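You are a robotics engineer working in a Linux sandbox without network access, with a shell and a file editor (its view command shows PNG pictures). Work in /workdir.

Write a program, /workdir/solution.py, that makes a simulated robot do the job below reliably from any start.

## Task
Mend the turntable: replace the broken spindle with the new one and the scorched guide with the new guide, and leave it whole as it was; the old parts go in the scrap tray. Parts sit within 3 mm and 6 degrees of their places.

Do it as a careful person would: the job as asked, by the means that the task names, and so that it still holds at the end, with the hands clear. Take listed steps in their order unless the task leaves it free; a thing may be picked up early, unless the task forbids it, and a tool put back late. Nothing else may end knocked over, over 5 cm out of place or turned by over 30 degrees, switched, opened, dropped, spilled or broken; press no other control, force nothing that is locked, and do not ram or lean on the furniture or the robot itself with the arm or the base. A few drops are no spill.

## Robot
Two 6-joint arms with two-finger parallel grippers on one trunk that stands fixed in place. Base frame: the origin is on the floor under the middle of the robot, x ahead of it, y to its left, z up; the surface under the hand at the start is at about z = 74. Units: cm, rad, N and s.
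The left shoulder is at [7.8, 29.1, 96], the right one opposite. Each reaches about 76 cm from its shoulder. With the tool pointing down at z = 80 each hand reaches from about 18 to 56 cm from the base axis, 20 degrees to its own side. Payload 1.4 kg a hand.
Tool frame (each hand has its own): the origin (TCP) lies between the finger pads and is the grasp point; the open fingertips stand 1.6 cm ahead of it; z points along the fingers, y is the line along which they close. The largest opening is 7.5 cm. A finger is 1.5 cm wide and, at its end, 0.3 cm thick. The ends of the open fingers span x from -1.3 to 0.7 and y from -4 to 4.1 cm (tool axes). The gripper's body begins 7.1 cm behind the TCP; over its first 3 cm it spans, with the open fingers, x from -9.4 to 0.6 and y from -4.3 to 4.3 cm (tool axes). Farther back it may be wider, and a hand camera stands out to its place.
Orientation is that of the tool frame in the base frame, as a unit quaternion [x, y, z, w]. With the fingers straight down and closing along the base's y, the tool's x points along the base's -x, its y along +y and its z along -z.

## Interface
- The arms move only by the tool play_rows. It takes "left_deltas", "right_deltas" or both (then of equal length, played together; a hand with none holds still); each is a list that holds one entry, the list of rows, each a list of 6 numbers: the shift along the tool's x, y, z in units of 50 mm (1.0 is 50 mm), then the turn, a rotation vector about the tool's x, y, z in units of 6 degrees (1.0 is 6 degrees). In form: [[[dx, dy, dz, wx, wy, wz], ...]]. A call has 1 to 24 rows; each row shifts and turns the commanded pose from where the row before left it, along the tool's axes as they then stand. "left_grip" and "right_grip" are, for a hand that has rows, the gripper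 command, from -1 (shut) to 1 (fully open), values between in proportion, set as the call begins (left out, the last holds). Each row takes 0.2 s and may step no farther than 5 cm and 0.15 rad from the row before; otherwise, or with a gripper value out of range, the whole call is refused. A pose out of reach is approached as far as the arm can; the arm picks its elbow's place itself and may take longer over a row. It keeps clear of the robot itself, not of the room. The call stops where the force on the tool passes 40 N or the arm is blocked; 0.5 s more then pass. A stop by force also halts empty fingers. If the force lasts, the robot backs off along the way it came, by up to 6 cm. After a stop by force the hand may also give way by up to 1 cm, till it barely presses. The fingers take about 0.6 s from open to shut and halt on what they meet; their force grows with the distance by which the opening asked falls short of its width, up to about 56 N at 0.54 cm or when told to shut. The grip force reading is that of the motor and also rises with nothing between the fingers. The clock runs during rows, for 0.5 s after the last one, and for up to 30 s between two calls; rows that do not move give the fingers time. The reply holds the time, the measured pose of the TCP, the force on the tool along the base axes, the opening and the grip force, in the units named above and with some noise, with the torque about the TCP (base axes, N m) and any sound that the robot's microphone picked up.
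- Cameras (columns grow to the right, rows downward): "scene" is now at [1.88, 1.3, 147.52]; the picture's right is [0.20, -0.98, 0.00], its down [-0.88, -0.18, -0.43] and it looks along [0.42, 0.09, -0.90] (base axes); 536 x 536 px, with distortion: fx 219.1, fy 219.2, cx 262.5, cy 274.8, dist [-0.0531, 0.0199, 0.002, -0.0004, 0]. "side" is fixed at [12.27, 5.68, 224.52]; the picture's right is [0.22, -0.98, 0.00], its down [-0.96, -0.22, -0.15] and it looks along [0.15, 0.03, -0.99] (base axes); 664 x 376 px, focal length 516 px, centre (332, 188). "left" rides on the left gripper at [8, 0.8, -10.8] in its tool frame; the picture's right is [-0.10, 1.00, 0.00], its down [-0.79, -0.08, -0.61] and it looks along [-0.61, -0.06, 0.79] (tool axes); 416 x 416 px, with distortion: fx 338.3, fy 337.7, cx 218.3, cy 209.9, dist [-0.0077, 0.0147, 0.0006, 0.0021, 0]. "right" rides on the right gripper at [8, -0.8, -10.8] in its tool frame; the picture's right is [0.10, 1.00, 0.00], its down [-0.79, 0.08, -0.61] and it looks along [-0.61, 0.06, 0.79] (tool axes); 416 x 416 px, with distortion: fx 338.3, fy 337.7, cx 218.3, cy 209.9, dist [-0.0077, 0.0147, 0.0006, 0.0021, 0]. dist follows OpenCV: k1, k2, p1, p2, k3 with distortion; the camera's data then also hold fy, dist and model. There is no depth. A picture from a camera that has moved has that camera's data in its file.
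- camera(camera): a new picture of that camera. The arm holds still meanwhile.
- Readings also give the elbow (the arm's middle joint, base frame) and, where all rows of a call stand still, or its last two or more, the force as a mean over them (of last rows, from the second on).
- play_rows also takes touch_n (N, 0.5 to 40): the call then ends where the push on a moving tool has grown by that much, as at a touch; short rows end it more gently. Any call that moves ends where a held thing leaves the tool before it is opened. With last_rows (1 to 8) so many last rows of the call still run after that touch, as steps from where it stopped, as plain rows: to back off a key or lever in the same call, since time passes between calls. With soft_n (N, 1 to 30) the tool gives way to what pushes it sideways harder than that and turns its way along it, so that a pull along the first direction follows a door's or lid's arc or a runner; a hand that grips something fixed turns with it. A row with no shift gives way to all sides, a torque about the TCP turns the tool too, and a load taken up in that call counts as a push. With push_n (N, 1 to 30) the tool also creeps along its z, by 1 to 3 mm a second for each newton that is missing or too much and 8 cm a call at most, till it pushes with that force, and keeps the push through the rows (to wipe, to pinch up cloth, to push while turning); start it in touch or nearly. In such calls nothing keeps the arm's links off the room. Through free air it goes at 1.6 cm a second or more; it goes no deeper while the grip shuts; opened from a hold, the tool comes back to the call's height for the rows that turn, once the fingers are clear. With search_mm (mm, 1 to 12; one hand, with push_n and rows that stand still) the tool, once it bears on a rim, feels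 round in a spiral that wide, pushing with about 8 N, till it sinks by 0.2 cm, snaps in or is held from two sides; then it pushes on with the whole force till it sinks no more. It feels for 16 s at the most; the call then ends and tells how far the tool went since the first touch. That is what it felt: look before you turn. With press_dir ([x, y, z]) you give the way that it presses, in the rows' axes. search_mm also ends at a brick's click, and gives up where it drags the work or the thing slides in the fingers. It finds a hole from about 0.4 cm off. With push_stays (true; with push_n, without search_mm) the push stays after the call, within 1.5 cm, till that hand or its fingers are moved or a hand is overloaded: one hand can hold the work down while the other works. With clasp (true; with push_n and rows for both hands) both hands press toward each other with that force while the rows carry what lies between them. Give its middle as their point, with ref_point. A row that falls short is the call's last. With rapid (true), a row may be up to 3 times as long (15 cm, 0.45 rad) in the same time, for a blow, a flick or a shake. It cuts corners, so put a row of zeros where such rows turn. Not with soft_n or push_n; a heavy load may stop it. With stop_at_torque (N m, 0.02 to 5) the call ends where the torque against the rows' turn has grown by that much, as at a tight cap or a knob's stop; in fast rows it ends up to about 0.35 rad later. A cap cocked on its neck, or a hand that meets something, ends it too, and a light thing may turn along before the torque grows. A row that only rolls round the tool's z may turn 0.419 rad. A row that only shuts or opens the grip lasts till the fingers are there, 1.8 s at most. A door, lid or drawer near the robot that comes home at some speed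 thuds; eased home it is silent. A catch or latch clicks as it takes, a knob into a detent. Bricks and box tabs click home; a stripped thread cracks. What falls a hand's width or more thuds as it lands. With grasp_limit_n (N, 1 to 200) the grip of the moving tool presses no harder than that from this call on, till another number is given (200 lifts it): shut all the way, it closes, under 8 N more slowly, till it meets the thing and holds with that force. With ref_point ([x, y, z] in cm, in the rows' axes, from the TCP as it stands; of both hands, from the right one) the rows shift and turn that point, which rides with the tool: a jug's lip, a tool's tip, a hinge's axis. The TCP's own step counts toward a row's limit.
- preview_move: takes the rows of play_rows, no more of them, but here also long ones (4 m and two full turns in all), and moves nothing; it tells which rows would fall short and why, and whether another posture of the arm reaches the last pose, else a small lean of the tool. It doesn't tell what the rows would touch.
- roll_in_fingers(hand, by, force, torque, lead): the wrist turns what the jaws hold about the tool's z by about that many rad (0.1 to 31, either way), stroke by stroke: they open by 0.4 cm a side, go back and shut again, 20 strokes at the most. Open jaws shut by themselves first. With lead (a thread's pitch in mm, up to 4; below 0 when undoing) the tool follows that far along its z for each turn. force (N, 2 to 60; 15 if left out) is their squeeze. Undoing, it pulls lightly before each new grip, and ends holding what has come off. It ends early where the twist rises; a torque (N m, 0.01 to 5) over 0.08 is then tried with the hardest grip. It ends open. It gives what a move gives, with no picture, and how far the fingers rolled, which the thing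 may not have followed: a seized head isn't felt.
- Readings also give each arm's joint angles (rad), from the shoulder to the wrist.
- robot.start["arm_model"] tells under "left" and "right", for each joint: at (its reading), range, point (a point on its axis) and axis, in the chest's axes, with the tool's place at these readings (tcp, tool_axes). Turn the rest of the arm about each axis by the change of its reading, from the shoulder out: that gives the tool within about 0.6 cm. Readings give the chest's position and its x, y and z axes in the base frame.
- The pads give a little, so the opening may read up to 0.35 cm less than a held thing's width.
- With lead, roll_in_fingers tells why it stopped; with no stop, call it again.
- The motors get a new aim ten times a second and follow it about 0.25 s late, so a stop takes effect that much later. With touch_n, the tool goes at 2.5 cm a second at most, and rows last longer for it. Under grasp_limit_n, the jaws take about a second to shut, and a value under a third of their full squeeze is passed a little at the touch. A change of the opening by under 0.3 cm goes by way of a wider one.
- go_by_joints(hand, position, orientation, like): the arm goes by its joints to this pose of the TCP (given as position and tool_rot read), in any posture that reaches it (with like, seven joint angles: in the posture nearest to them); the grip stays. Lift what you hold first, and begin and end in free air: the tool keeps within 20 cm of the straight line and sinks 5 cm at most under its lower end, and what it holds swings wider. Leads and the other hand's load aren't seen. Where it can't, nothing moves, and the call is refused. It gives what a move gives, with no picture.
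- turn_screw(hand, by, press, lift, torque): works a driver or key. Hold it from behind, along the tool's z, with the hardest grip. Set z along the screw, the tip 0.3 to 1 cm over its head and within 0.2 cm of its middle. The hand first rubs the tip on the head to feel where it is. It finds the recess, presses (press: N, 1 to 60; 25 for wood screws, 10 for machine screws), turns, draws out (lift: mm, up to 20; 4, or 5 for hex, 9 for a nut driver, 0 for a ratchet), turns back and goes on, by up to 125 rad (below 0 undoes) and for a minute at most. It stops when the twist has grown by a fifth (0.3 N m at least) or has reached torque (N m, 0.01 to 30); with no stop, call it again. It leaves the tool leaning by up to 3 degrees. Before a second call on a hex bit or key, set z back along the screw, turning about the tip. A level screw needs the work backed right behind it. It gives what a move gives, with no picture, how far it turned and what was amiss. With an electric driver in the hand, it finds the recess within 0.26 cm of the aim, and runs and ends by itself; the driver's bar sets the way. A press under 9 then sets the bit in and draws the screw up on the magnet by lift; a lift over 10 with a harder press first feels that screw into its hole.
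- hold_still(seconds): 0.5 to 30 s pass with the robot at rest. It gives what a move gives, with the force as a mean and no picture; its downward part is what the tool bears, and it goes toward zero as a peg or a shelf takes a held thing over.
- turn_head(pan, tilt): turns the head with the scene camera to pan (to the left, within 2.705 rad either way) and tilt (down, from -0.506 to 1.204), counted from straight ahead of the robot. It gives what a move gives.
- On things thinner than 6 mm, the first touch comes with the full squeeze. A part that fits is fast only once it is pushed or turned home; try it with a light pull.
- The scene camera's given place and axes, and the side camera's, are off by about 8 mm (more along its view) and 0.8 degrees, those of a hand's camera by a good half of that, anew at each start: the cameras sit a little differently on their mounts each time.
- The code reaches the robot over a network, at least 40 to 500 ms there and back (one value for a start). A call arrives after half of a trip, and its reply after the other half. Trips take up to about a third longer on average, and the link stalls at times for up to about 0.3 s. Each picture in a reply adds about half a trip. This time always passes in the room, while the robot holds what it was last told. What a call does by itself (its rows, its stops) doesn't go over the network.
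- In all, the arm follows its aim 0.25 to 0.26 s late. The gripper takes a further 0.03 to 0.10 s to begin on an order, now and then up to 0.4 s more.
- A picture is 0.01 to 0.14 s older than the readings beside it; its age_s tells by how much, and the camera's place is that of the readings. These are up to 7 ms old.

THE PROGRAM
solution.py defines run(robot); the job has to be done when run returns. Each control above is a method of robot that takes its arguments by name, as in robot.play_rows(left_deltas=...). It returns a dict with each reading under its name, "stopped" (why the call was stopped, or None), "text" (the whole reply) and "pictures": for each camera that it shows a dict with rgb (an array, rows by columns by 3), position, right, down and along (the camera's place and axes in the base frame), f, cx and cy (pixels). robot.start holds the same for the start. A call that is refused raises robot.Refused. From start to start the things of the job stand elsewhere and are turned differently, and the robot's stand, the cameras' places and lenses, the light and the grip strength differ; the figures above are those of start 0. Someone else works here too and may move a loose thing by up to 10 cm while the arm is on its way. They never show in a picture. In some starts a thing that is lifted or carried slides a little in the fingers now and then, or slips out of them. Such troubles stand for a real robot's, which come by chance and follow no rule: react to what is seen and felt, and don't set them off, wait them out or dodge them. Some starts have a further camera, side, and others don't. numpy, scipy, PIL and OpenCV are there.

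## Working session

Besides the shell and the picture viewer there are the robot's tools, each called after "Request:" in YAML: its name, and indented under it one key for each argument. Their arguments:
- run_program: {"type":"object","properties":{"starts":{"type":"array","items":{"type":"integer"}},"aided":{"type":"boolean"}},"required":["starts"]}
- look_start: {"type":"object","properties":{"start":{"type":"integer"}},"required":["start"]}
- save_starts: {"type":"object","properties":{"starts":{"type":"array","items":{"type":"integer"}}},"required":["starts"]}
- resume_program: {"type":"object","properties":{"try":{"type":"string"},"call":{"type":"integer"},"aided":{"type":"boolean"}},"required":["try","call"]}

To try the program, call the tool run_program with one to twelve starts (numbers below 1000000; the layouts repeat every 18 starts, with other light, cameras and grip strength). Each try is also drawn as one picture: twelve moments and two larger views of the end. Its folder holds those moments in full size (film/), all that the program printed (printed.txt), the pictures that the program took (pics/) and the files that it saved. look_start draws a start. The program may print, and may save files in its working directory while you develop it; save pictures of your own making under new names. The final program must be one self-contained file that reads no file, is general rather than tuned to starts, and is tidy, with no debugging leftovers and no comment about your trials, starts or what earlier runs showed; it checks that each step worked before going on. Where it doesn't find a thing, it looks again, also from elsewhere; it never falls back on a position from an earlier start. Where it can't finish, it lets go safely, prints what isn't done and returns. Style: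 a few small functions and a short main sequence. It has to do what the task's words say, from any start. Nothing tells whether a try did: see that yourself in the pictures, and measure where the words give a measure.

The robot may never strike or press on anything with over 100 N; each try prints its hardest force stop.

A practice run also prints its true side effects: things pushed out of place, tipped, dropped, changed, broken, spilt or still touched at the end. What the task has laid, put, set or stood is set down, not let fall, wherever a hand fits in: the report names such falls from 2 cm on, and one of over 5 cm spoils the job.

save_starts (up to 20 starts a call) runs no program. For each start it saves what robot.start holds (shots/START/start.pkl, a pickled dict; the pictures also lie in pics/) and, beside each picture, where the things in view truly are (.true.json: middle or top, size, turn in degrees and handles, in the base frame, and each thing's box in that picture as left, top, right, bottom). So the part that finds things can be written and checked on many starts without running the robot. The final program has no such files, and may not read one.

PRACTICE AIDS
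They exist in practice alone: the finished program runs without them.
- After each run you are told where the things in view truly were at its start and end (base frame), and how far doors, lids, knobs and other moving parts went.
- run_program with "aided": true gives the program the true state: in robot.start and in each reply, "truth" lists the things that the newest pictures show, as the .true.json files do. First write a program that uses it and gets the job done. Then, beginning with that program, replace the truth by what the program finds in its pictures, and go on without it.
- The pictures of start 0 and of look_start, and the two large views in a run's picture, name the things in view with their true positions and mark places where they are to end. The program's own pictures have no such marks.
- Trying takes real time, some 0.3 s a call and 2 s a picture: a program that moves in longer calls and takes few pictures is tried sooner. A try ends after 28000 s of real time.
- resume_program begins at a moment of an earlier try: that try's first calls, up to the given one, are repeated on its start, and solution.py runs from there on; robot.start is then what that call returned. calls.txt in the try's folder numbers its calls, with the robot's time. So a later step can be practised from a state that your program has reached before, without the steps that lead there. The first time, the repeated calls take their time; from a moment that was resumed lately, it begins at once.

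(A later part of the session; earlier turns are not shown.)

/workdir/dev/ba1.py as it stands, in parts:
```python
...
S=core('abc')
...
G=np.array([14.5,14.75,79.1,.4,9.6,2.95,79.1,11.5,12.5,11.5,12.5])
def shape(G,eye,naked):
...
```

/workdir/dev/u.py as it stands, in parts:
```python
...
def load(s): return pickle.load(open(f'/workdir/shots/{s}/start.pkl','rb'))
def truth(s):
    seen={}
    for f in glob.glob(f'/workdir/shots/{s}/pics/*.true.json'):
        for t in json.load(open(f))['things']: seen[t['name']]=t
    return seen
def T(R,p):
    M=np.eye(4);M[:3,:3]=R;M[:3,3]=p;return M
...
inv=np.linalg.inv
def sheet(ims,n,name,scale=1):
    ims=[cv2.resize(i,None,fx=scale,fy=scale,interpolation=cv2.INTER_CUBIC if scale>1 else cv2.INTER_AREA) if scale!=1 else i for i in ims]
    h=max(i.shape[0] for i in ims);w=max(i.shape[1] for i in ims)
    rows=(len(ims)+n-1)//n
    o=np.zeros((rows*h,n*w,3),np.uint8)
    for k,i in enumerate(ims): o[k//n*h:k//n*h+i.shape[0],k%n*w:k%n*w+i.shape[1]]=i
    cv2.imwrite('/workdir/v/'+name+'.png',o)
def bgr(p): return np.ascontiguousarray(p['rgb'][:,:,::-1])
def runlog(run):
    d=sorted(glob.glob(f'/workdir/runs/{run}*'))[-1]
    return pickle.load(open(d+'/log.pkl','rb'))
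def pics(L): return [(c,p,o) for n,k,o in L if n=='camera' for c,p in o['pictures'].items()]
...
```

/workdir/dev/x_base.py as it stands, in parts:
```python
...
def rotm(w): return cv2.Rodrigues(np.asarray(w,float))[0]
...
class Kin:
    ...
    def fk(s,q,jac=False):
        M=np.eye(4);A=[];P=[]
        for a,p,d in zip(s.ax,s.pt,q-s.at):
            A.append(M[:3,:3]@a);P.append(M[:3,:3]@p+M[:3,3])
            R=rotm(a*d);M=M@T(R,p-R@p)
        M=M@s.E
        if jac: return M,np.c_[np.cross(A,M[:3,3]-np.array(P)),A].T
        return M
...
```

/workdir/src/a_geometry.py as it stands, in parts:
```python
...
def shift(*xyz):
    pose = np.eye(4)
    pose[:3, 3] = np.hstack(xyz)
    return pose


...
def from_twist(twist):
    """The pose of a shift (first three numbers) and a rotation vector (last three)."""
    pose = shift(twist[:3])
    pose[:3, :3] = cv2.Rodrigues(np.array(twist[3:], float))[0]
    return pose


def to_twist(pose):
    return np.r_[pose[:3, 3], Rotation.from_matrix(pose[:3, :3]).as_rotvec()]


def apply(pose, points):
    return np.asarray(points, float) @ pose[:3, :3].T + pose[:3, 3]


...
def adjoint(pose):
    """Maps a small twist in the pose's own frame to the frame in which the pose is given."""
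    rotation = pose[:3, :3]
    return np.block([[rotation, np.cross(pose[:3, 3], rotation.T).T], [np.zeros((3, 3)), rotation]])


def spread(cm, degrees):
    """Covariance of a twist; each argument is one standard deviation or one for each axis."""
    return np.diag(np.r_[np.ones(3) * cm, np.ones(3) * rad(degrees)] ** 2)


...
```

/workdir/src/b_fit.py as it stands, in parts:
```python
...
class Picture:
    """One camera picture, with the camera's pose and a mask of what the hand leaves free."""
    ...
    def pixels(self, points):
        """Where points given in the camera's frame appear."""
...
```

```bash
cd /workdir; cat dev/u.py dev/x_base.py dev/aik.py dev/ba1.py
```

```text
import numpy as np, cv2, json, pickle, glob, os
from scipy.spatial.transform import Rotation as Rot
np.set_printoptions(precision=3,suppress=True,linewidth=170)
def load(s): return pickle.load(open(f'/workdir/shots/{s}/start.pkl','rb'))
def truth(s):
    seen={}
    for f in glob.glob(f'/workdir/shots/{s}/pics/*.true.json'):
        for t in json.load(open(f))['things']: seen[t['name']]=t
    return seen
def T(R,p):
    M=np.eye(4);M[:3,:3]=R;M[:3,3]=p;return M
def toolT(d,h): return T(Rot.from_quat(d[h+'_tool_rot']).as_matrix(),d[h+'_position'])
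def camT(p):
    R=np.array([p['right'],p['down'],p['along']]).T
    return T(Rot.from_matrix(R).as_matrix(),p['position'])
def proj(p,X,C=None):
    C=camT(p) if C is None else C
    Y=(np.atleast_2d(X)-C[:3,3])@C[:3,:3]
    x,y=Y[:,0]/Y[:,2],Y[:,1]/Y[:,2]
    k1,k2,p1,p2,k3=p.get('dist',[0]*5)
    r=x*x+y*y;g=1+k1*r+k2*r*r+k3*r**3
    return np.c_[p['f']*(x*g+2*p1*x*y+p2*(r+2*x*x))+p['cx'],p.get('fy',p['f'])*(y*g+p1*(r+2*y*y)+2*p2*x*y)+p['cy']]
inv=np.linalg.inv
def sheet(ims,n,name,scale=1):
    ims=[cv2.resize(i,None,fx=scale,fy=scale,interpolation=cv2.INTER_CUBIC if scale>1 else cv2.INTER_AREA) if scale!=1 else i for i in ims]
    h=max(i.shape[0] for i in ims);w=max(i.shape[1] for i in ims)
    rows=(len(ims)+n-1)//n
    o=np.zeros((rows*h,n*w,3),np.uint8)
    for k,i in enumerate(ims): o[k//n*h:k//n*h+i.shape[0],k%n*w:k%n*w+i.shape[1]]=i
    cv2.imwrite('/workdir/v/'+name+'.png',o)
def bgr(p): return np.ascontiguousarray(p['rgb'][:,:,::-1])
def runlog(run):
    d=sorted(glob.glob(f'/workdir/runs/{run}*'))[-1]
    return pickle.load(open(d+'/log.pkl','rb'))
def pics(L): return [(c,p,o) for n,k,o in L if n=='camera' for c,p in o['pictures'].items()]
def ortho(p,c,z,half,res,C=None,img=None):
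    n=int(2*half/res);g=(np.arange(n)-(n-1)/2)*res
    X=np.stack(np.broadcast_arrays(c[0]-g[:,None],c[1]-g[None,:],z),-1).reshape(-1,3)
    uv=proj(p,X,C).astype(np.float32).reshape(n,n,2)
    return cv2.remap(bgr(p) if img is None else img,uv[...,0],uv[...,1],cv2.INTER_CUBIC)
ALL=sorted(int(x) for x in os.listdir('/workdir/shots'))
def core(*names):
    import types,sys
    m=types.ModuleType('S');sys.modules['S']=m
    for f in sorted(glob.glob('/workdir/src/*.py')):
        if not names or os.path.basename(f)[0] in '0'+names[0]: exec(compile(open(f).read(),f,'exec'),m.__dict__)
    return m
def draw(pic,items,k=2,im=None):
    if im is None: im=cv2.resize(pic.rgb[...,::-1].clip(0,255).astype(np.uint8),None,fx=k,fy=k,interpolation=cv2.INTER_CUBIC)
    for pose,pts,col in items:
        for u,v in pic.pixels(pts@pose[:3,:3].T+pose[:3,3]):
            if abs(u)<2000 and abs(v)<2000: cv2.circle(im,(int(round(((u+.5)*k-.5)*8)),int(round(((v+.5)*k-.5)*8))),8,col,-1,cv2.LINE_AA,3)
    return im
import numpy as np, cv2, pickle, time
from scipy.spatial.transform import Rotation as Rot
np.set_printoptions(precision=2,suppress=True,linewidth=170)
inv=np.linalg.inv
def T(R,p):
    M=np.eye(4);M[:3,:3]=R;M[:3,3]=p;return M
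def toolT(d,h): return T(Rot.from_quat(d[h+'_tool_rot']).as_matrix(),d[h+'_position'])
class Rec:
    def __init__(s,r):
        s._r=r;s.log=[('start',{},r.start)];s.start=r.start;s.Refused=r.Refused;s.last=r.start
    def __getattr__(s,n):
        def f(**k):
            o=getattr(s._r,n)(**k);s.log.append((n,k,o));s.last=o;return o
        return f
    def save(s): pickle.dump(s.log,open('log.pkl','wb'))
DOWN=np.diag([-1.,1,-1])
def rv(a,d): return Rot.from_euler(a,d,degrees=True).as_matrix()
def rows_to(A,B,step=2.5,turn=0.1):
    D=inv(A)@B;w=Rot.from_matrix(D[:3,:3]).as_rotvec()
    n=int(max(1,np.ceil(np.linalg.norm(D[:3,3])/step),np.ceil(np.linalg.norm(w)/turn)))
    return [list(map(float,np.r_[Rot.from_rotvec(-w*i/n).apply(D[:3,3]/n)/5,np.degrees(w/n)/6])) for i in range(n)]
def run(robot):
    r=Rec(robot)
    try: main(r)
    finally: r.save()
def rotm(w): return cv2.Rodrigues(np.asarray(w,float))[0]
def rotv(R): return Rot.from_matrix(R).as_rotvec()
class Kin:
    def __init__(s,start,h):
        m=start['arm_model'][h];u=[0,1,3,4,5,6];s.u=u;c=np.array([0,0,96.])
        s.at=np.array(m['at'])[u];s.ax=np.array(m['axis'])[u];s.ax/=np.linalg.norm(s.ax,axis=1)[:,None]
        s.pt=np.array(m['point'])[u]+c;s.rng=np.array(m['range'])[u]
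        s.E=T(Rot.from_matrix(np.array(m['tool_axes']).T).as_matrix(),m['tcp']+c)
    def fk(s,q,jac=False):
        M=np.eye(4);A=[];P=[]
        for a,p,d in zip(s.ax,s.pt,q-s.at):
            A.append(M[:3,:3]@a);P.append(M[:3,:3]@p+M[:3,3])
            R=rotm(a*d);M=M@T(R,p-R@p)
        M=M@s.E
        if jac: return M,np.c_[np.cross(A,M[:3,3]-np.array(P)),A].T
        return M
    def ik(s,B,q):
        q=np.array(q,float)
        for i in range(40):
            M,J=s.fk(q,True);e=np.r_[B[:3,3]-M[:3,3],10*rotv(B[:3,:3]@M[:3,:3].T)];J[3:]*=10
            if np.linalg.norm(e)<1e-3: return q
            d=np.linalg.solve(J.T@J+0.05*np.eye(6),J.T@e);q+=d*min(1,0.5/np.abs(d).max())
        return None
    def margin(s,q): return -9 if q is None else min((q-s.rng[:,0]).min(),(s.rng[:,1]-q).min())
class Arm:
    def __init__(s,r,h):
        s.r=r;s.h=h;s.k=Kin(r.start,h);s.C=toolT(r.start,h);s.o=r.start;s.qc=s.q
    @property
    def q(s): return np.array(s.o[s.h+'_joint angles'])[s.k.u]
    def go(s,B,grip=None,step=2.5,turn=.1,wait=0,quiet=False,**k):
        rows=rows_to(s.C,B,step,turn)+[[0.]*6]*wait
        if grip is not None: k[s.h+'_grip']=grip
        for i in range(0,len(rows),24):
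            o=s.o=s.r.play_rows(**{s.h+'_deltas':[rows[i:i+24]]},**k)
            if o['stopped']: break
        M=toolT(o,s.h)
        s.C=M if o['stopped'] else B
        o['cmd']=B;o['hand']=s.h
        if not quiet: print(o['t'],s.h,'cmd',B[:3,3],'err',M[:3,3]-B[:3,3],np.degrees(rotv(M[:3,:3]@B[:3,:3].T)),o[s.h+'_contact_force'],o[s.h+'_ft_torque'],o[s.h+'_grip_width'],o[s.h+'_gripper_force'],o['stopped'],o.get('sound',''))
        return o
    def pic(s,cam=None):
        o=s.r.camera(camera=cam or s.h);o['state']=s.o
        return o
def tr(o,*names):
    t={t['name']:t for t in o['truth']}
    for n in names:
        if n in t: print('    ',n,t[n]['centre'],'yaw',t[n]['yaw'],'tilt',t[n]['tilt'],t[n]['foot_top_z'])
    return t
def jgo(a,B):
    o=a.o=a.r.go_by_joints(hand=a.h,position=list(map(float,B[:3,3])),orientation=list(map(float,Rot.from_matrix(B[:3,:3]).as_quat())));a.C=B
    M=toolT(o,a.h);print(o['t'],'jgo',B[:3,3],'err',M[:3,3]-B[:3,3],np.degrees(rotv(M[:3,:3]@B[:3,:3].T)),o['stopped'])
import numpy as np
LIM=np.array([[-2.58309, 3.01942], [-1.53589, 2.05949], [0.03491, 3.05433], [-1.53589, 1.53589], [0.03491, 3.10669], [-2.05949, 2.05949]])
def ik(B,h):
    sg=1 if h=='right' else -1
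    R=B[:3,:3];w=B[:3,3]+R@[-4.4,0,-16.63]-[6,-30*sg,96]
    az=np.arctan2(w[1],w[0]);c,s=np.cos(az),np.sin(az)
    Q=np.array([[c,s,0],[-s,c,0],[0,0,1]]);w=Q@w;R=Q@R
    z=R[:,2];yaw=np.arcsin(z[1]);pit=np.arctan2(-z[2],z[0])
    up=np.array([np.sin(pit),0,np.cos(pit)])
    roll=np.arctan2(R[:,1]@up,-R[:,0]@up)
    x,y=w[0]-2-7.4*np.cos(pit),w[2]+7.4*np.sin(pit)
    a,b=26.4,np.hypot(24.5,6);d=np.hypot(x,y)
    if d>a+b-1e-6 or d<3: return None
    e1=np.arctan2(y,x)+np.arccos((a*a+d*d-b*b)/(2*a*d))
    bend=np.pi-np.arccos((a*a+b*b-d*d)/(2*a*b))
    q1=np.pi/2-e1;q2=bend+np.arctan2(6,24.5)
    return np.array([sg*az,q1,q2,pit-(q1+q2-np.pi/2),np.pi/2-sg*yaw,sg*roll])
def margin(q): return -9 if q is None else min((q-LIM[:,0]).min(),(LIM[:,1]-q).min(),(q[2]-.24)/5)
if __name__=='__main__':
    from u import *
    from x_base import rv,DOWN
    L=runlog('008')
    for n,k,o in [L[5],L[-4],L[-18]]:
        o=o.get('state',o)
        for h in ['left','right']: print(ik(toolT(o,h),h)-np.array(o[h+'_joint angles'])[[0,1,3,4,5,6]])
    print('rows: lean (fwd +), cols az 0,30,60,90,110,130,150,180: min-max radius')
    for z in [81,76.5]:
      for th in [-60,-45,-30,-15,0,10,20,30,40,60]:
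        s=''
        for az in [0,30,60,90,110,130,150,180]:
            rs=[r for r in np.arange(8,75,.5) if margin(ik(T(rv('z',az)@rv('y',-th)@DOWN,[6+r,-30,z]),'right'))>.1]
            s+=' %4.1f-%4.1f '%(min(rs),max(rs)) if rs else '     -     '
        print(z,'%4d'%th,s)
from u import *
import sys
S=core('abc')
from x_base import Kin
def mountfit(ps,M0):
    A=S.adjoint(M0);xs=[]
    for p in ps:
        f=S.fit_outline(p,inv(M0),A@S.spread([.28,.28,.55],.45)@A.T,S.finger_shape(7.49),p.free);xs.append(S.to_twist(inv(M0)@inv(f.pose)))
    return M0@S.from_twist(np.median(xs,0)),np.std(xs,0)
names='xf ys zt lip rt dy dz tx ty bx by'.split()
G=np.array([14.5,14.75,79.1,.4,9.6,2.95,79.1,11.5,12.5,11.5,12.5])
def shape(G,eye,naked):
    xf,ys,zt,lip,rt,dy,dz,tx,ty,bx,by=G;zt-=79;dz-=79
    def line(a,b,ch,n): 
        a,b=np.array(a),np.array(b);return S.Outline(a+(b-a)*((np.arange(n)+.5)/n)[:,None],np.tile((b-a)/np.linalg.norm(b-a),(n,1)),np.full(n,ch))
    E=[line([-xf,ys,zt],[-xf,-ys,zt],S.PALE,50)]
    for s in (1,-1):
        z=zt+lip*(eye[1]*s>14.75);E.append(line([14*s,ys*s,z],[-14*s,ys*s,z],S.PALE,50))
    def circ(c,r,n,ch,sg):
        a=np.arange(n)*2*np.pi/n;return S.Outline(np.c_[r*np.cos(a),r*np.sin(a),0*a]+c,sg*np.c_[-np.sin(a),np.cos(a),0*a],np.full(n,ch))
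    E+=[circ([0,0,zt],rt,120 if naked else 30,S.PALE,-1),circ([0,-dy,dz],.2,12,S.RED,1)]
    c=np.array([6.5,-32,0])
    for s in (1,-1):
        out=(eye[0]-c[0])*s>11.5;x,z=(bx,-5) if out else (tx,-2)
        if not out: E.append(line(c+[x*s,-11*s,z],c+[x*s,11*s,z],S.RED,30))
        out=(eye[1]-c[1])*s>12.5;y,z=(by,-5) if out else (ty,-2)
        if not out: E.append(line(c+[10*s,y*s,z],c+[-10*s,y*s,z],S.RED,30))
    return S.joined(*E)
if __name__=='__main__':
  D=[]
  for run,c in [('011',(38,8)),('012_start3',(43,3)),('012_start8',(38,-7)),('012_start5',(33,-2)),('012_start14',(43,3))]:
    L=runlog(run);B=S.shift(c,79)
    for h in ['left','right']:
        P=[(S.Picture(p),o['state']) for c_,p,o in pics(L) if c_==h]
        M0=np.mean([inv(toolT(o,h))@p.pose for p,o in P],0);M0[:3,:3]=Rot.from_matrix(M0[:3,:3]).as_matrix()
        M,sd=mountfit([p for p,o in P[:10]],M0);K=Kin(L[0][2],h)
        off=np.zeros(6);R=[]
        for rnd in range(2):
          H=np.eye(6)/.04**2;b=np.zeros(6);R=[]
          for p,o in P:
            S.blank_hand(p.free,p,inv(M),7.49)
            q=np.array(o[h+'_joint angles'])[K.u];F,J=K.fk(q+off,True)
            A=-S.adjoint(S.shift(F[:3,3]-B[:3,3]))@J
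            cov=A@A.T*(.04 if rnd==0 else .02)**2+S.spread(.3,.5);P0=inv(F@M)@B
            f=S.fit_outline(p,P0,cov,lambda e:shape(G,e,run=='011'),p.free)
            if f.share>.55:
                W=inv(f.covariance+S.spread(.3,.7));H+=A.T@W@A;b+=A.T@W@(S.to_twist(inv(P0)@f.pose)+A@off)
            R.append(dict(run=run,h=h,p=p,q=q,qc=K.ik(o['cmd'],q),B=B,M=M,M0=M0,pose=f.pose,share=f.share,o=o))
          off=np.linalg.solve(H,b)
        print(run,h,'mount sd',sd*[1,1,1,57,57,57],'off',np.degrees(off).round(1),'share',np.percentile([r['share'] for r in R],[0,20,50,100]).round(2))
        D+=R
  for r in D:
    p=r.pop('p');eye=inv(r['pose'])[:3,3];E=shape(G,eye,r['run']=='011');px,n=p.trace(r['pose'],E)
    d,seen,found=S.match_edges(p,E,px,n,3,p.free,.04);r.update(eye=eye,px=px+d[:,None]*n,n=n,found=found,im=draw(p,[(r['pose'],E.points[seen],(0,255,0))],1.2))
  o=np.argsort([r['share'] for r in D]);sheet([D[i]['im'] for i in list(o[[0,3,8,20,60,120,200,300]])],4,'a')
  for r in D: r.pop('im')
  pickle.dump(D,open('ba1.pkl','wb'))
```

View /workdir/start0/pics/000_side.png

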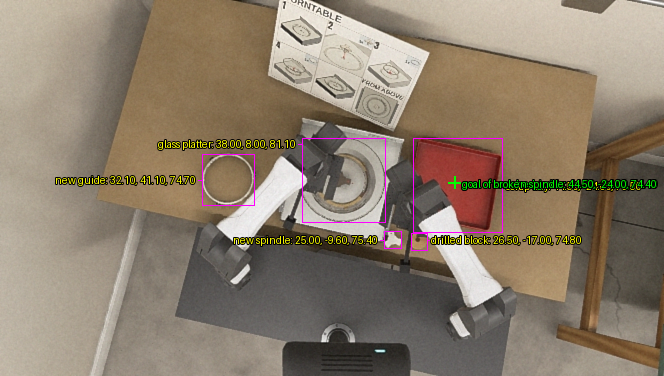

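```bash
cd /workdir/dev; cat x2.py x3.py x4.py; python -c "
from u import *
L=runlog('011');P=pics(L);print(len(P))
sheet([bgr(P[i][1]) for i in [0,9,18,27,36,45,54,63]],4,'a')
print(json.dumps(truth(0),indent=0)[:3500].replace('\n',''))
"
```

```text
def main(r):
    rng=np.random.default_rng(int(r.start['left_position'][0]*100))
    naked=r.start['t']>1
    c=np.array([38,8,81]) if naked else np.array([t['centre'] for t in r.start['truth'] if t['name']=='glass platter'][0])
    A={h:Arm(r,h) for h in ['left','right']}
    park={'left':T(rv('z',20)@DOWN,(30,42,97)),'right':T(rv('z',-20)@DOWN,(30,-42,97))}
    if naked:
        A['left'].go(T(np.eye(3),[-3,-3,12])@A['left'].C,quiet=True);A['right'].go(T(np.eye(3),[-3,-3,5])@A['right'].C,quiet=True)
    for h in A: A[h].go(park[h],quiet=True);jgo(A[h],park[h])
    for h,a in A.items():
        sg=1 if h=='left' else -1
        az=np.degrees(np.arctan2(c[1]-30*sg,c[0]-6))
        home=T(rv('z',az)@rv('y',-10)@DOWN,(c[0]-9,c[1]+6*sg,96))
        a.go(home,quiet=True)
        n=0
        while n<32:
            R=rv('z',az)@rv('x',rng.uniform(-40,40))@rv('y',rng.uniform(-35,25))@rv('z',rng.uniform(-110,110))@DOWN
            d=R@np.array([-0.42,0,.91]);
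            if d[2]>-.5: continue
            cam=np.r_[c[:2]+rng.uniform(-5,5,2),79]-d*rng.uniform(22 if naked else 30,50)
            p=cam-R@[8,0,-10.8]
            if p[2]<(84 if naked else 88) or min(cam[0],p[0])<19 or max(cam[0],p[0])>c[0]+12 or cam[2]<97 or p[1]*sg<-15: continue
            B=T(R,p)
            if any(a.k.margin(a.k.ik(T(a.C[:3,:3]@rotm(rotv(a.C[:3,:3].T@R)*f),a.C[:3,3]*(1-f)+p*f),a.q))<0.1 for f in np.linspace(1,.1,8)): continue
            a.go(B,quiet=True,wait=2,turn=.14);a.pic();n+=1
        a.go(home,quiet=True)
        a.go(park[h],quiet=True)
def main(r):
    c=np.array([t['centre'] for t in r.start['truth'] if t['name']=='glass platter'][0])
    L,Rr=Arm(r,'left'),Arm(r,'right')
    Rr.go(T(rv('z',55)@rv('y',-20)@DOWN,(30,-6,90)))
    R=rv('x',-27)@DOWN
    tip=np.array([c[0],c[1]+11.3,81.0])
    P=lambda d,up=0:T(R,tip-R[:,2]*(1.6+d)+[0,0,up])
    L.go(P(5),grip=0);L.pic()
    L.go(P(2),grip=-.3);L.pic();Rr.pic()
    L.go(P(-1.5),step=.3,touch_n=5);L.pic();tr(Rr.pic(),'glass platter')
    L.go(L.C,grip=-1,wait=4);L.pic();tr(Rr.pic(),'glass platter')
    for i in range(5):
        L.go(T(np.eye(3),[0,0,1.5])@L.C,step=.5,wait=2);L.pic();tr(Rr.pic(),'glass platter')
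    print(L.o['text'])
def main(r):
    L,Rr=Arm(r,'left'),Arm(r,'right')
    L.go(T(np.eye(3),[0,0,12])@L.C);Rr.go(T(np.eye(3),[0,0,5])@Rr.C)
    R=rv('z',60)@rv('y',-15)@DOWN
    g=np.array([38,8,79.6])+.6*R[:,1]
    P=lambda up:T(R,g-1.5*R[:,2]+[0,0,up])
    jgo(Rr,P(8));Rr.go(P(8),grip=.6);
    L.go(T(rv('z',-30)@DOWN,[30,26,91]));L.go(T(rv('z',-50)@rv('y',-25)@DOWN,[29,19,86]));L.pic()
    L.go(T(rv('z',-45)@rv('y',-25)@DOWN,[30,16.5,83.5]))
    Rr.go(P(2),step=1);Rr.pic();L.pic()
    for i in range(2):
        e=P(0)[:3,3]-toolT(Rr.o,'right')[:3,3];Rr.go(T(np.eye(3),e)@Rr.C,step=.5,wait=1)
    Rr.pic();L.pic()
    Rr.go(Rr.C,grip=-1,wait=4,grasp_limit_n=25);tr(Rr.pic(),'broken spindle');L.pic()
    for i in range(4):
        Rr.go(T(np.eye(3),[0,0,1])@Rr.C,step=.3);tr(L.pic(),'broken spindle')
    Rr.pic()
    Rr.go(T(rv('z',0)@DOWN,[42,-24,88]))
    for az,pit,z in [(-35,0,82),(-35,20,82),(-35,35,84),(-35,-25,82)]:
        R=rv('z',az)@rv('y',pit)@DOWN;d=R@np.array([-0.45,0,.89])
        L.go(T(R,np.r_[38,8,79]+d*(z-79)/d[2]+R[:,0]*-1.5),wait=1);L.pic()
64
{"new guide": {"name": "new guide","centre": [32.1,41.1,74.7],"size": [15.2,15.0,0.8],"yaw": -68.0,"tilt": 0,"foot_top_z": [74.3,75.1],"box": [407,-12,441,96]},"glass platter": {"name": "glass platter","centre": [38.0,8.0,81.1],"size": [24.7,24.3,2.4],"yaw": -90.0,"tilt": 0,"foot_top_z": [79.9,82.2],"box": [53,25,291,238]},"new spindle": {"name": "new spindle","centre": [25.0,-9.6,75.4],"size": [4.6,5.4,2.9],"yaw": 23.0,"tilt": 0,"foot_top_z": [74.0,76.9]},"scrap": {"name": "scrap","top": [44.5,-24.0,74.4],"size": [24.4,22.4],"yaw": -90.0},"drilled block": {"name": "drilled block","centre": [26.5,-17.0,74.8],"size": [5.6,5.6,1.6],"yaw": -90.0,"tilt": 0,"foot_top_z": [74.0,75.6]},"first new guide wheel": {"name":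 "first new guide wheel","centre": [35.2,33.7,74.7],"moves": "turns","axis": [0.38,-0.92,0.0],"pivot": [35.2,33.7,74.7],"now": 0.0,"shut_open": [0.0,360.0],"box": [405,61,416,75]},"scrap tray": {"name": "scrap tray","centre": [44.5,-24.0,75.5],"size": [25.0,23.0,3.0],"yaw": -90.0,"tilt": 0,"foot_top_z": [74.0,77.0],"box": [-2,107,84,259]}}
```

View /workdir/v/a.png

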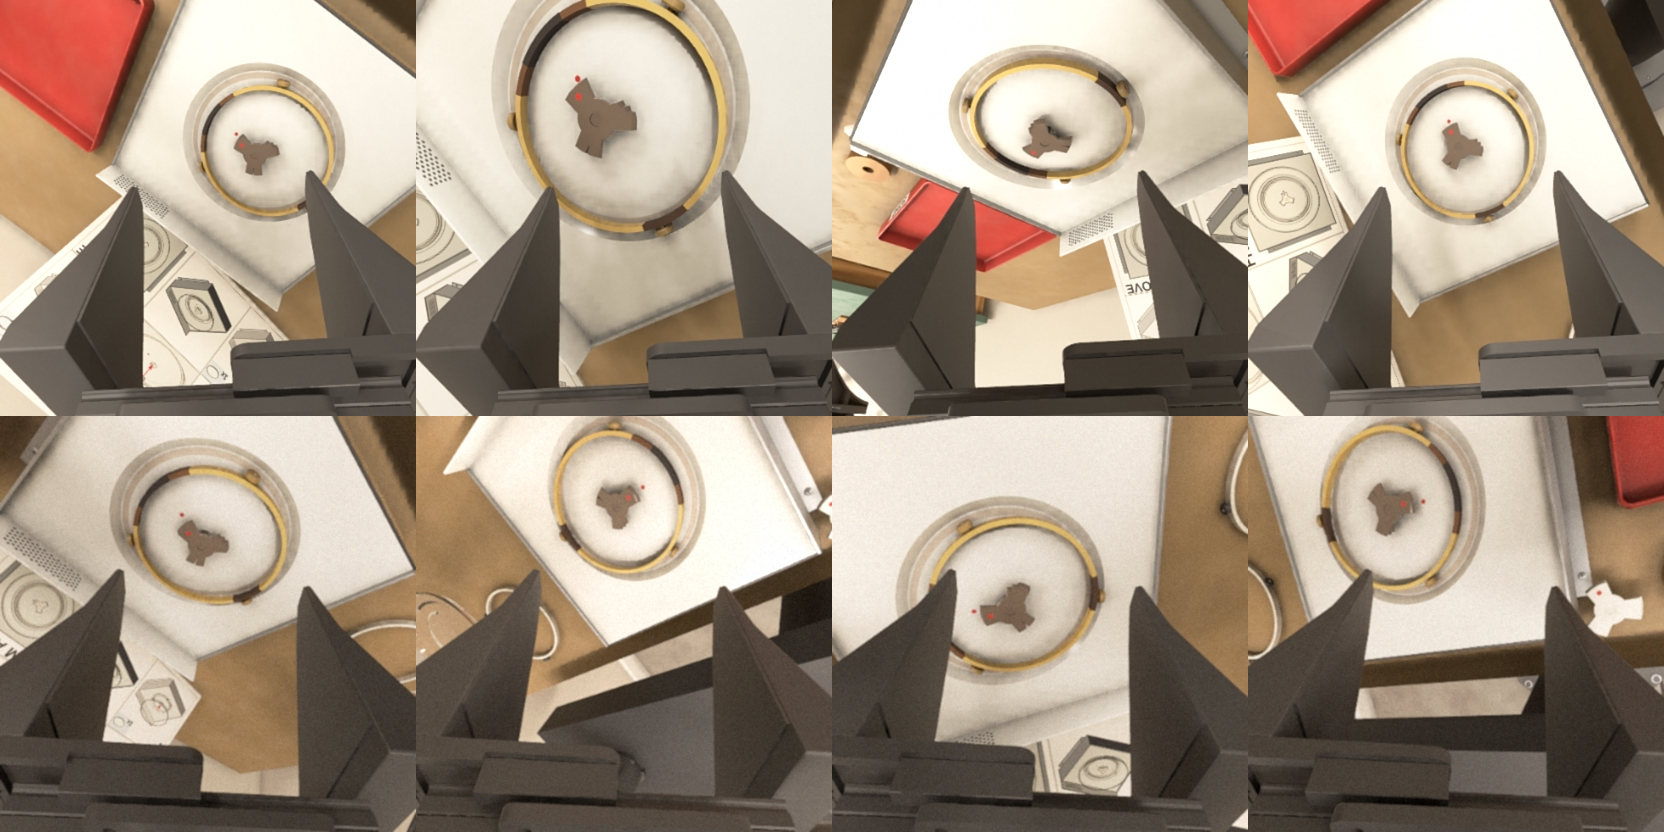

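```bash
cd /workdir/dev; cat > ba2.py <<'E'
from ba1 import *
from scipy.optimize import least_squares
D=[r for r in pickle.load(open('ba1.pkl','rb')) if r['share']>.6 and r['found'].sum()>50]
print(len(D))
Ks={(run,h):Kin(runlog(run)[0][2],h) for run in set(r['run'] for r in D) for h in ['left','right']}
p0=S.Picture(pics(runlog('011'))[0][1])
PP={}
for run,h in Ks: PP[run,h]=S.Picture([p for c,p,o in pics(runlog(run)) if c==h][0])
def res(r,G,pose):
    E=shape(G,r['eye'],r['run']=='011');f=r['found']
    return ((PP[r['run'],r['h']].pixels(S.apply(pose,E.points[f]))-r['px'][f])*r['n'][f]).sum(1)
# linearise each picture: r0 + Jg dG + Jp twist
G0=G.copy()
for r in D:
    r0=res(r,G,r['pose']);r['r0']=r0
    r['Jg']=np.array([(res(r,G+1e-3*e,r['pose'])-r0)/1e-3 for e in np.eye(len(G))]).T
    r['Jp']=np.array([(res(r,G,r['pose']@S.from_twist(1e-4*e))-r0)/1e-4 for e in np.eye(6)]).T
sg=np.array([1,1,1,.5,1,1,1,.02,.02,1,1.])
dG=np.zeros(len(G))
for r in D: r['x']=np.zeros(6)
for it in range(8):
    H=np.diag(1/sg**2)*100;b=np.zeros(len(G));al=[]
    for r in D:
        e=r['r0']+r['Jg']@dG+r['Jp']@r['x'];w=1/(1+(e/(1.5 if it<3 else .6))**2);al.append(e)
        A=(r['Jp'].T*w)@r['Jp']+inv(S.spread(1,2))*.1;Bm=(r['Jp'].T*w)@r['Jg'];c=(r['Jp'].T*w)@r['r0'];r['s']=A,Bm,c
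        H+=(r['Jg'].T*w)@r['Jg']-Bm.T@inv(A)@Bm;b+=(r['Jg'].T*w)@r['r0']-Bm.T@inv(A)@c
    dG=-np.linalg.solve(H,b)
    for r in D: A,Bm,c=r['s'];r['x']=-inv(A)@(c+Bm@dG)
    print(np.median(np.abs(np.concatenate(al))),dict(zip(names,(G+dG).round(2).tolist())))
pickle.dump((D,dG),open('ba2.pkl','wb'))
E
time python ba2.py
```

```text
312
0.23077002016958714 {'xf': 14.51, 'ys': 14.74, 'zt': 79.25, 'lip': 0.34, 'rt': 9.58, 'dy': 3.01, 'dz': 79.17, 'tx': 11.5, 'ty': 12.5, 'bx': 11.5, 'by': 12.5}
0.24682202038776602 {'xf': 14.52, 'ys': 14.74, 'zt': 79.29, 'lip': 0.3, 'rt': 9.57, 'dy': 3.03, 'dz': 79.18, 'tx': 11.5, 'ty': 12.5, 'bx': 11.5, 'by': 12.5}
0.254169592434414 {'xf': 14.52, 'ys': 14.73, 'zt': 79.3, 'lip': 0.28, 'rt': 9.57, 'dy': 3.03, 'dz': 79.18, 'tx': 11.5, 'ty': 12.5, 'bx': 11.5, 'by': 12.5}
0.25620833567579426 {'xf': 14.53, 'ys': 14.74, 'zt': 79.3, 'lip': 0.29, 'rt': 9.57, 'dy': 3.03, 'dz': 79.19, 'tx': 11.5, 'ty': 12.5, 'bx': 11.5, 'by': 12.5}
0.2236626575724429 {'xf': 14.53, 'ys': 14.74, 'zt': 79.3, 'lip': 0.29, 'rt': 9.56, 'dy': 3.03, 'dz': 79.2, 'tx': 11.5, 'ty': 12.5, 'bx': 11.5, 'by': 12.5}
0.21275138558690893 {'xf': 14.53, 'ys': 14.74, 'zt': 79.31, 'lip': 0.29, 'rt': 9.56, 'dy': 3.03, 'dz': 79.21, 'tx': 11.5, 'ty': 12.5, 'bx': 11.5, 'by': 12.5}
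0.20842442294420055 {'xf': 14.54, 'ys': 14.74, 'zt': 79.31, 'lip': 0.29, 'rt': 9.56, 'dy': 3.03, 'dz': 79.21, 'tx': 11.5, 'ty': 12.5, 'bx': 11.5, 'by': 12.5}
0.2055578984581064 {'xf': 14.54, 'ys': 14.74, 'zt': 79.31, 'lip': 0.29, 'rt': 9.56, 'dy': 3.03, 'dz': 79.22, 'tx': 11.5, 'ty': 12.5, 'bx': 11.5, 'by': 12.5}
real	0m2.756s
user	0m2.384s
sys	0m0.387s
```

```bash
cd /workdir/dev; cat > ba3.py <<'E'
from ba1 import *
D,dG0=pickle.load(open('ba2.pkl','rb'))
Ks={(run,h):Kin(runlog(run)[0][2],h) for run in sorted(set(r['run'] for r in D)) for h in ['left','right']}
keys=list(Ks)
def chain(K,q):
    from x_base import rotm
    M=np.eye(4);A=[];P=[]
    for a,p,d in zip(K.ax,K.pt,q-K.at):
        A.append(M[:3,:3]@a);P.append(M[:3,:3]@p+M[:3,3]);R=rotm(a*d);M=M@T(R,p-R@p)
    return M@K.E,np.array(A),np.array(P)
def torque(K,q):
    F,A,P=chain(K,q)
    ms=[(1,1.4,(P[1]+P[2])/2),(2,1.0,(P[2]+P[3])/2),(3,.45,P[4]),(4,.4,S.apply(F,[-4.4,0,-14])),(5,.7,S.apply(F,[-3,0,-9]))]
    return np.array([sum(np.cross(c-P[j],[0,0,-m*.0981])@A[j] for i,m,c in ms if i>=j) for j in range(6)])
for r in D:
    K=Ks[r['run'],r['h']];r['tau']=torque(K,r['q']);r['k']=keys.index((r['run'],r['h']))
    e=r['r0']+r['Jg']@dG0+r['Jp']@r['x'];r['w']=1/(1+(e/.6)**2)
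    r['lag']=r['q']-r['qc']
def fit(glob,per,label,show=False):
    """glob(r)->6xa joint regressors, per(r)->(6xb joint regressors, prior); plus per-arm mount and base twists"""
    ng=glob(D[0]).shape[1];pj,psd=per(D[0]);nb=pj.shape[1];npp=nb+12;nG=len(G)
    N=nG+ng+npp*len(keys);x=np.zeros(N);x[:nG]=dG0
    sd=np.r_[np.array([1,1,1,.5,1,1,1,.05,.05,1,1.]),np.ones(ng),np.tile(np.r_[psd,EXTRA],len(keys))]
    for it in range(7):
        H=np.diag(1/sd**2);b=x/sd**2;out=[];chi=[]
        for r in D:
            K=Ks[keys[r['k']]];o=nG+ng+npp*r['k'];idx=np.r_[0:nG+ng,o:o+npp]
            Rg=np.c_[glob(r),per(r)[0]];off=Rg@x[idx[nG:nG+ng+nb]]
            F,J=K.fk(r['q']+off,True);Sh=S.shift(K.pt[0][:2],96)
            C=Sh@S.from_twist(x[o+nb+6:o+nb+12])@inv(Sh)@F@S.from_twist(x[o+nb:o+nb+6])@r['M']
            t=S.to_twist(inv(r['pose'])@inv(C)@r['B'])
            A=-np.c_[S.adjoint(S.shift(F[:3,3]-r['B'][:3,3]))@J@Rg,S.adjoint(inv(r['B'])@F),S.adjoint(inv(r['B'])@Sh)]
            e=r['r0']+r['Jg']@x[:nG]+r['Jp']@t;Jx=np.c_[r['Jg'],r['Jp']@A]
            xb=-np.linalg.solve((r['Jp'].T*r['w'])@r['Jp']+inv(S.spread(1,2))*.1,(r['Jp'].T*r['w'])@e)
            rms=np.sqrt((r['w']*(r['Jp']@xb)**2).sum()/r['w'].sum());chi.append(rms)
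            w=r['w']/1.5**2/(1+(rms/(50 if it<1 else 3 if it<3 else 1))**2)
            H[np.ix_(idx,idx)]+=(Jx.T*w)@Jx;b[idx]+=(Jx.T*w)@e
            out.append(S.adjoint(inv(S.shift(F[:3,3]))@r['B'])@-xb)
            Aq=-S.adjoint(S.shift(F[:3,3]-r['B'][:3,3]))@J;Jq=r['Jp']@Aq
            r['dq']=-np.linalg.solve((Jq.T*r['w'])@Jq+np.eye(6)/.03**2,(Jq.T*r['w'])@e);r['off']=off
        x-=np.linalg.solve(H,b)
    out=np.array(out)*[1,1,1,57.3,57.3,57.3]
    print(label,'px',np.percentile(chi,[50,80,95]).round(2),'tcp mad',(np.median(np.abs(out),0)*1.48).round(2))
    if show:
        print(dict(zip(names,(G+x[:nG]).round(2).tolist())));print('glob',np.degrees(x[nG:nG+ng]))
        for k,key in enumerate(keys):
            v=x[nG+ng+npp*k:][:npp];print('%-24s'%(key,),np.degrees(v[:nb]).round(2),(v[nb:]*([1,1,1,57.3,57.3,57.3]*2)).round(2) if EXTRA.max()>1e-3 else '')
    return x
I=np.eye(6);Z=lambda r:np.zeros((6,0));P0=lambda r:(I,np.full(6,.05))
EXTRA=np.full(12,1e-5)
if __name__=='__main__':
    fit(Z,P0,'offsets',1)
    fit(lambda r:np.diag(r['tau'])[:,1:],P0,'sag',1)
    fit(lambda r:np.c_[np.diag(r['tau'])[:,1:],np.diag(np.tanh(r['tau']/.05))[:,3:]],P0,'sag+play',1)
    fit(lambda r:np.c_[np.diag(r['tau'])[:,1:],np.diag(np.tanh(r['tau']/.05))[:,3:],np.diag(r['lag']*57.3)],P0,'sag+play+lag',1)
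    EXTRA=np.array([.2,.2,.2,.01,.01,.01,.3,.3,.3,.01,.01,.01])
    fit(lambda r:np.c_[np.diag(r['tau'])[:,1:],np.diag(np.tanh(r['tau']/.05))[:,3:],np.diag(r['lag']*57.3)],P0,'sag+play+lag+frames',1)
E
time python ba3.py
```

```text
offsets px [2.   3.39 5.26] tcp mad [0.29 0.33 0.38 0.71 0.69 0.36]
{'xf': 14.59, 'ys': 14.66, 'zt': 79.35, 'lip': 0.2, 'rt': 9.4, 'dy': 3.03, 'dz': 79.2, 'tx': 11.23, 'ty': 12.49, 'bx': 11.5, 'by': 12.5}
glob []
('011', 'left')          [-0.01 -1.91  2.05 -2.6  -1.77 -3.72] 
('011', 'right')         [-0.06 -1.25  1.83 -1.09  0.63  3.14] 
('012_start14', 'left')  [ 0.76 -1.25  1.51 -2.31  1.9  -0.08] 
('012_start14', 'right') [-1.47  0.15  0.21  1.15 -1.31  4.18] 
('012_start3', 'left')   [-0.97  0.91 -0.76  1.39 -1.01 -2.1 ] 
('012_start3', 'right')  [-1.17  1.45 -0.65  1.59 -1.17 -1.38] 
('012_start5', 'left')   [-1.37  1.78 -0.25  1.48 -1.1  -1.78] 
('012_start5', 'right')  [ 0.26  0.79 -0.32 -0.26  0.1  -3.66] 
('012_start8', 'left')   [-0.18 -0.2   0.89 -0.53  0.12  1.22] 
('012_start8', 'right')  [-0.53  2.29 -1.69  2.    0.73 -1.92] 
sag px [1.93 3.36 5.14] tcp mad [0.29 0.32 0.4  0.77 0.64 0.37]
{'xf': 14.66, 'ys': 14.69, 'zt': 79.35, 'lip': 0.27, 'rt': 9.42, 'dy': 3.04, 'dz': 79.19, 'tx': 11.27, 'ty': 12.47, 'bx': 11.5, 'by': 12.5}
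glob [ 0.08 -0.06  0.48  0.42  1.59]
('011', 'left')          [-0.02 -2.58  2.33 -2.58 -1.8  -3.74] 
('011', 'right')         [-0.06 -2.16  2.36 -1.33  0.64  3.05] 
('012_start14', 'left')  [ 0.9  -2.07  1.91 -2.35  2.01  0.07] 
('012_start14', 'right') [-1.45 -0.97  1.04  0.75 -1.34  4.16] 
('012_start3', 'left')   [-0.94  0.07 -0.24  1.25 -0.96 -2.09] 
('012_start3', 'right')  [-1.16  0.61 -0.05  1.24 -1.13 -1.44] 
('012_start5', 'left')   [-1.38  1.08  0.24  1.27 -1.16 -1.8 ] 
('012_start5', 'right')  [ 0.27  0.    0.35 -0.57  0.05 -3.62] 
('012_start8', 'left')   [-0.12 -1.04  1.41 -0.78  0.14  1.19] 
('012_start8', 'right')  [-0.54  1.56 -1.22  1.86  0.65 -2.  ] 
sag+play px [1.91 3.36 5.13] tcp mad [0.29 0.33 0.4  0.79 0.63 0.38]
{'xf': 14.66, 'ys': 14.69, 'zt': 79.34, 'lip': 0.26, 'rt': 9.42, 'dy': 3.04, 'dz': 79.18, 'tx': 11.28, 'ty': 12.48, 'bx': 11.5, 'by': 12.5}
glob [  0.07  -0.08   0.43   0.17 -10.91   0.15   0.07   0.77]
('011', 'left')          [-0.   -2.6   2.47 -2.76 -1.78 -3.72] 
('011', 'right')         [-0.08 -2.14  2.46 -1.48  0.61  3.05] 
('012_start14', 'left')  [ 0.9  -2.08  2.04 -2.52  2.    0.06] 
('012_start14', 'right') [-1.45 -0.94  1.13  0.62 -1.33  4.17] 
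('012_start3', 'left')   [-0.95  0.07 -0.13  1.1  -0.98 -2.09] 
('012_start3', 'right')  [-1.19  0.61  0.05  1.11 -1.16 -1.46] 
('012_start5', 'left')   [-1.34  1.    0.46  1.07 -1.13 -1.77] 
('012_start5', 'right')  [ 0.28  0.    0.41 -0.65  0.07 -3.62] 
('012_start8', 'left')   [-0.14 -1.06  1.57 -0.96  0.14  1.17] 
('012_start8', 'right')  [-0.55  1.52 -1.07  1.7   0.65 -2.01] 
sag+play+lag px [1.82 3.25 4.8 ] tcp mad [0.29 0.32 0.41 0.76 0.65 0.35]
{'xf': 14.64, 'ys': 14.67, 'zt': 79.38, 'lip': 0.28, 'rt': 9.39, 'dy': 3.03, 'dz': 79.22, 'tx': 11.28, 'ty': 12.51, 'bx': 11.5, 'by': 12.5}
glob [ 0.08 -0.03  0.36  0.3  -4.72  0.14  0.07  0.36  0.32  0.02  0.    0.04 -0.02  0.01]
('011', 'left')          [ 0.03 -2.55  2.06 -2.65 -1.82 -3.72] 
('011', 'right')         [-0.05 -2.08  2.02 -1.38  0.6   3.02] 
('012_start14', 'left')  [ 0.94 -2.01  1.55 -2.34  2.03  0.09] 
('012_start14', 'right') [-1.38 -0.9   0.77  0.62 -1.28  4.28] 
('012_start3', 'left')   [-0.92  0.2  -0.66  1.28 -0.99 -2.11] 
('012_start3', 'right')  [-1.24  0.61 -0.36  1.25 -1.19 -1.48] 
('012_start5', 'left')   [-1.3   1.06 -0.02  1.21 -1.14 -1.75] 
('012_start5', 'right')  [ 0.3  -0.01  0.06 -0.59  0.07 -3.53] 
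('012_start8', 'left')   [-0.12 -0.97  1.06 -0.8   0.15  1.23] 
('012_start8', 'right')  [-0.51  1.5  -1.38  1.74  0.61 -1.9 ] 
sag+play+lag+frames px [1.11 2.35 4.13] tcp mad [0.23 0.24 0.33 0.6  0.43 0.29]
{'xf': 14.5, 'ys': 14.56, 'zt': 79.53, 'lip': 0.35, 'rt': 9.4, 'dy': 2.98, 'dz': 79.42, 'tx': 11.33, 'ty': 12.72, 'bx': 11.5, 'by': 12.5}
glob [ 0.06 -0.02  0.32  0.43  3.3   0.16  0.07 -0.11  0.34  0.02  0.01  0.02  0.01  0.04]
('011', 'left')          [-0.34 -0.2   0.63 -2.99 -1.88 -3.77] [ 0.16 -0.   -0.11  0.09 -0.27  0.15 -0.75 -0.09  0.73  0.6  -0.4   0.01]
('011', 'right')         [-0.03 -1.51  1.29 -1.36  0.39  2.92] [ 0.03 -0.06 -0.06 -0.19  0.09  0.15 -0.19 -0.18  0.23 -0.54 -0.25 -0.  ]
('012_start14', 'left')  [ 0.61  0.28  1.01 -2.84  2.33 -0.2 ] [-0.29  0.06  0.15  0.28  0.09 -0.03 -0.68 -0.16  0.09 -0.61 -1.22 -0.02]
('012_start14', 'right') [-0.22  0.75  0.48  1.01 -1.38  5.07] [-0.08  0.02 -0.25  0.19 -0.34  0.19  0.82 -0.3  -0.34  0.4  -1.21 -0.01]
('012_start3', 'left')   [-0.68  0.18  0.11  1.42 -0.78 -1.91] [-0.07  0.05  0.12  0.05 -0.23  0.05  0.55 -0.34 -0.34 -0.58 -0.57  0.03]
('012_start3', 'right')  [-0.25  0.76  0.63  1.41 -1.36 -0.52] [-0.05 -0.06  0.41  0.05 -0.23  0.02  0.9   0.01  0.3  -0.16 -1.09 -0.01]
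('012_start5', 'left')   [-0.23  0.14  1.5   0.97 -1.19 -0.67] [-0.21  0.04  0.22 -0.06  0.04  0.    0.68  0.14 -0.24 -0.08 -1.21  0.01]
('012_start5', 'right')  [ 0.52  0.62  0.38 -0.53  0.11 -3.13] [-0.17  0.03  0.07  0.22  0.18 -0.15  0.19  0.12 -0.03  0.3  -1.02  0.02]
('012_start8', 'left')   [-0.09 -0.05  0.56 -0.31  0.21  0.98] [-0.15  0.15  0.02  0.17  0.03 -0.13  0.05 -0.08 -0.27 -0.54 -0.56  0.  ]
('012_start8', 'right')  [ 0.02 -0.05  0.56  1.83  0.75 -1.3 ] [-0.25  0.03  0.32  0.17  0.09 -0.07  0.89  0.31 -0.31  0.33 -0.75  0.  ]
real	0m7.570s
user	0m7.423s
sys	0m0.227s
```

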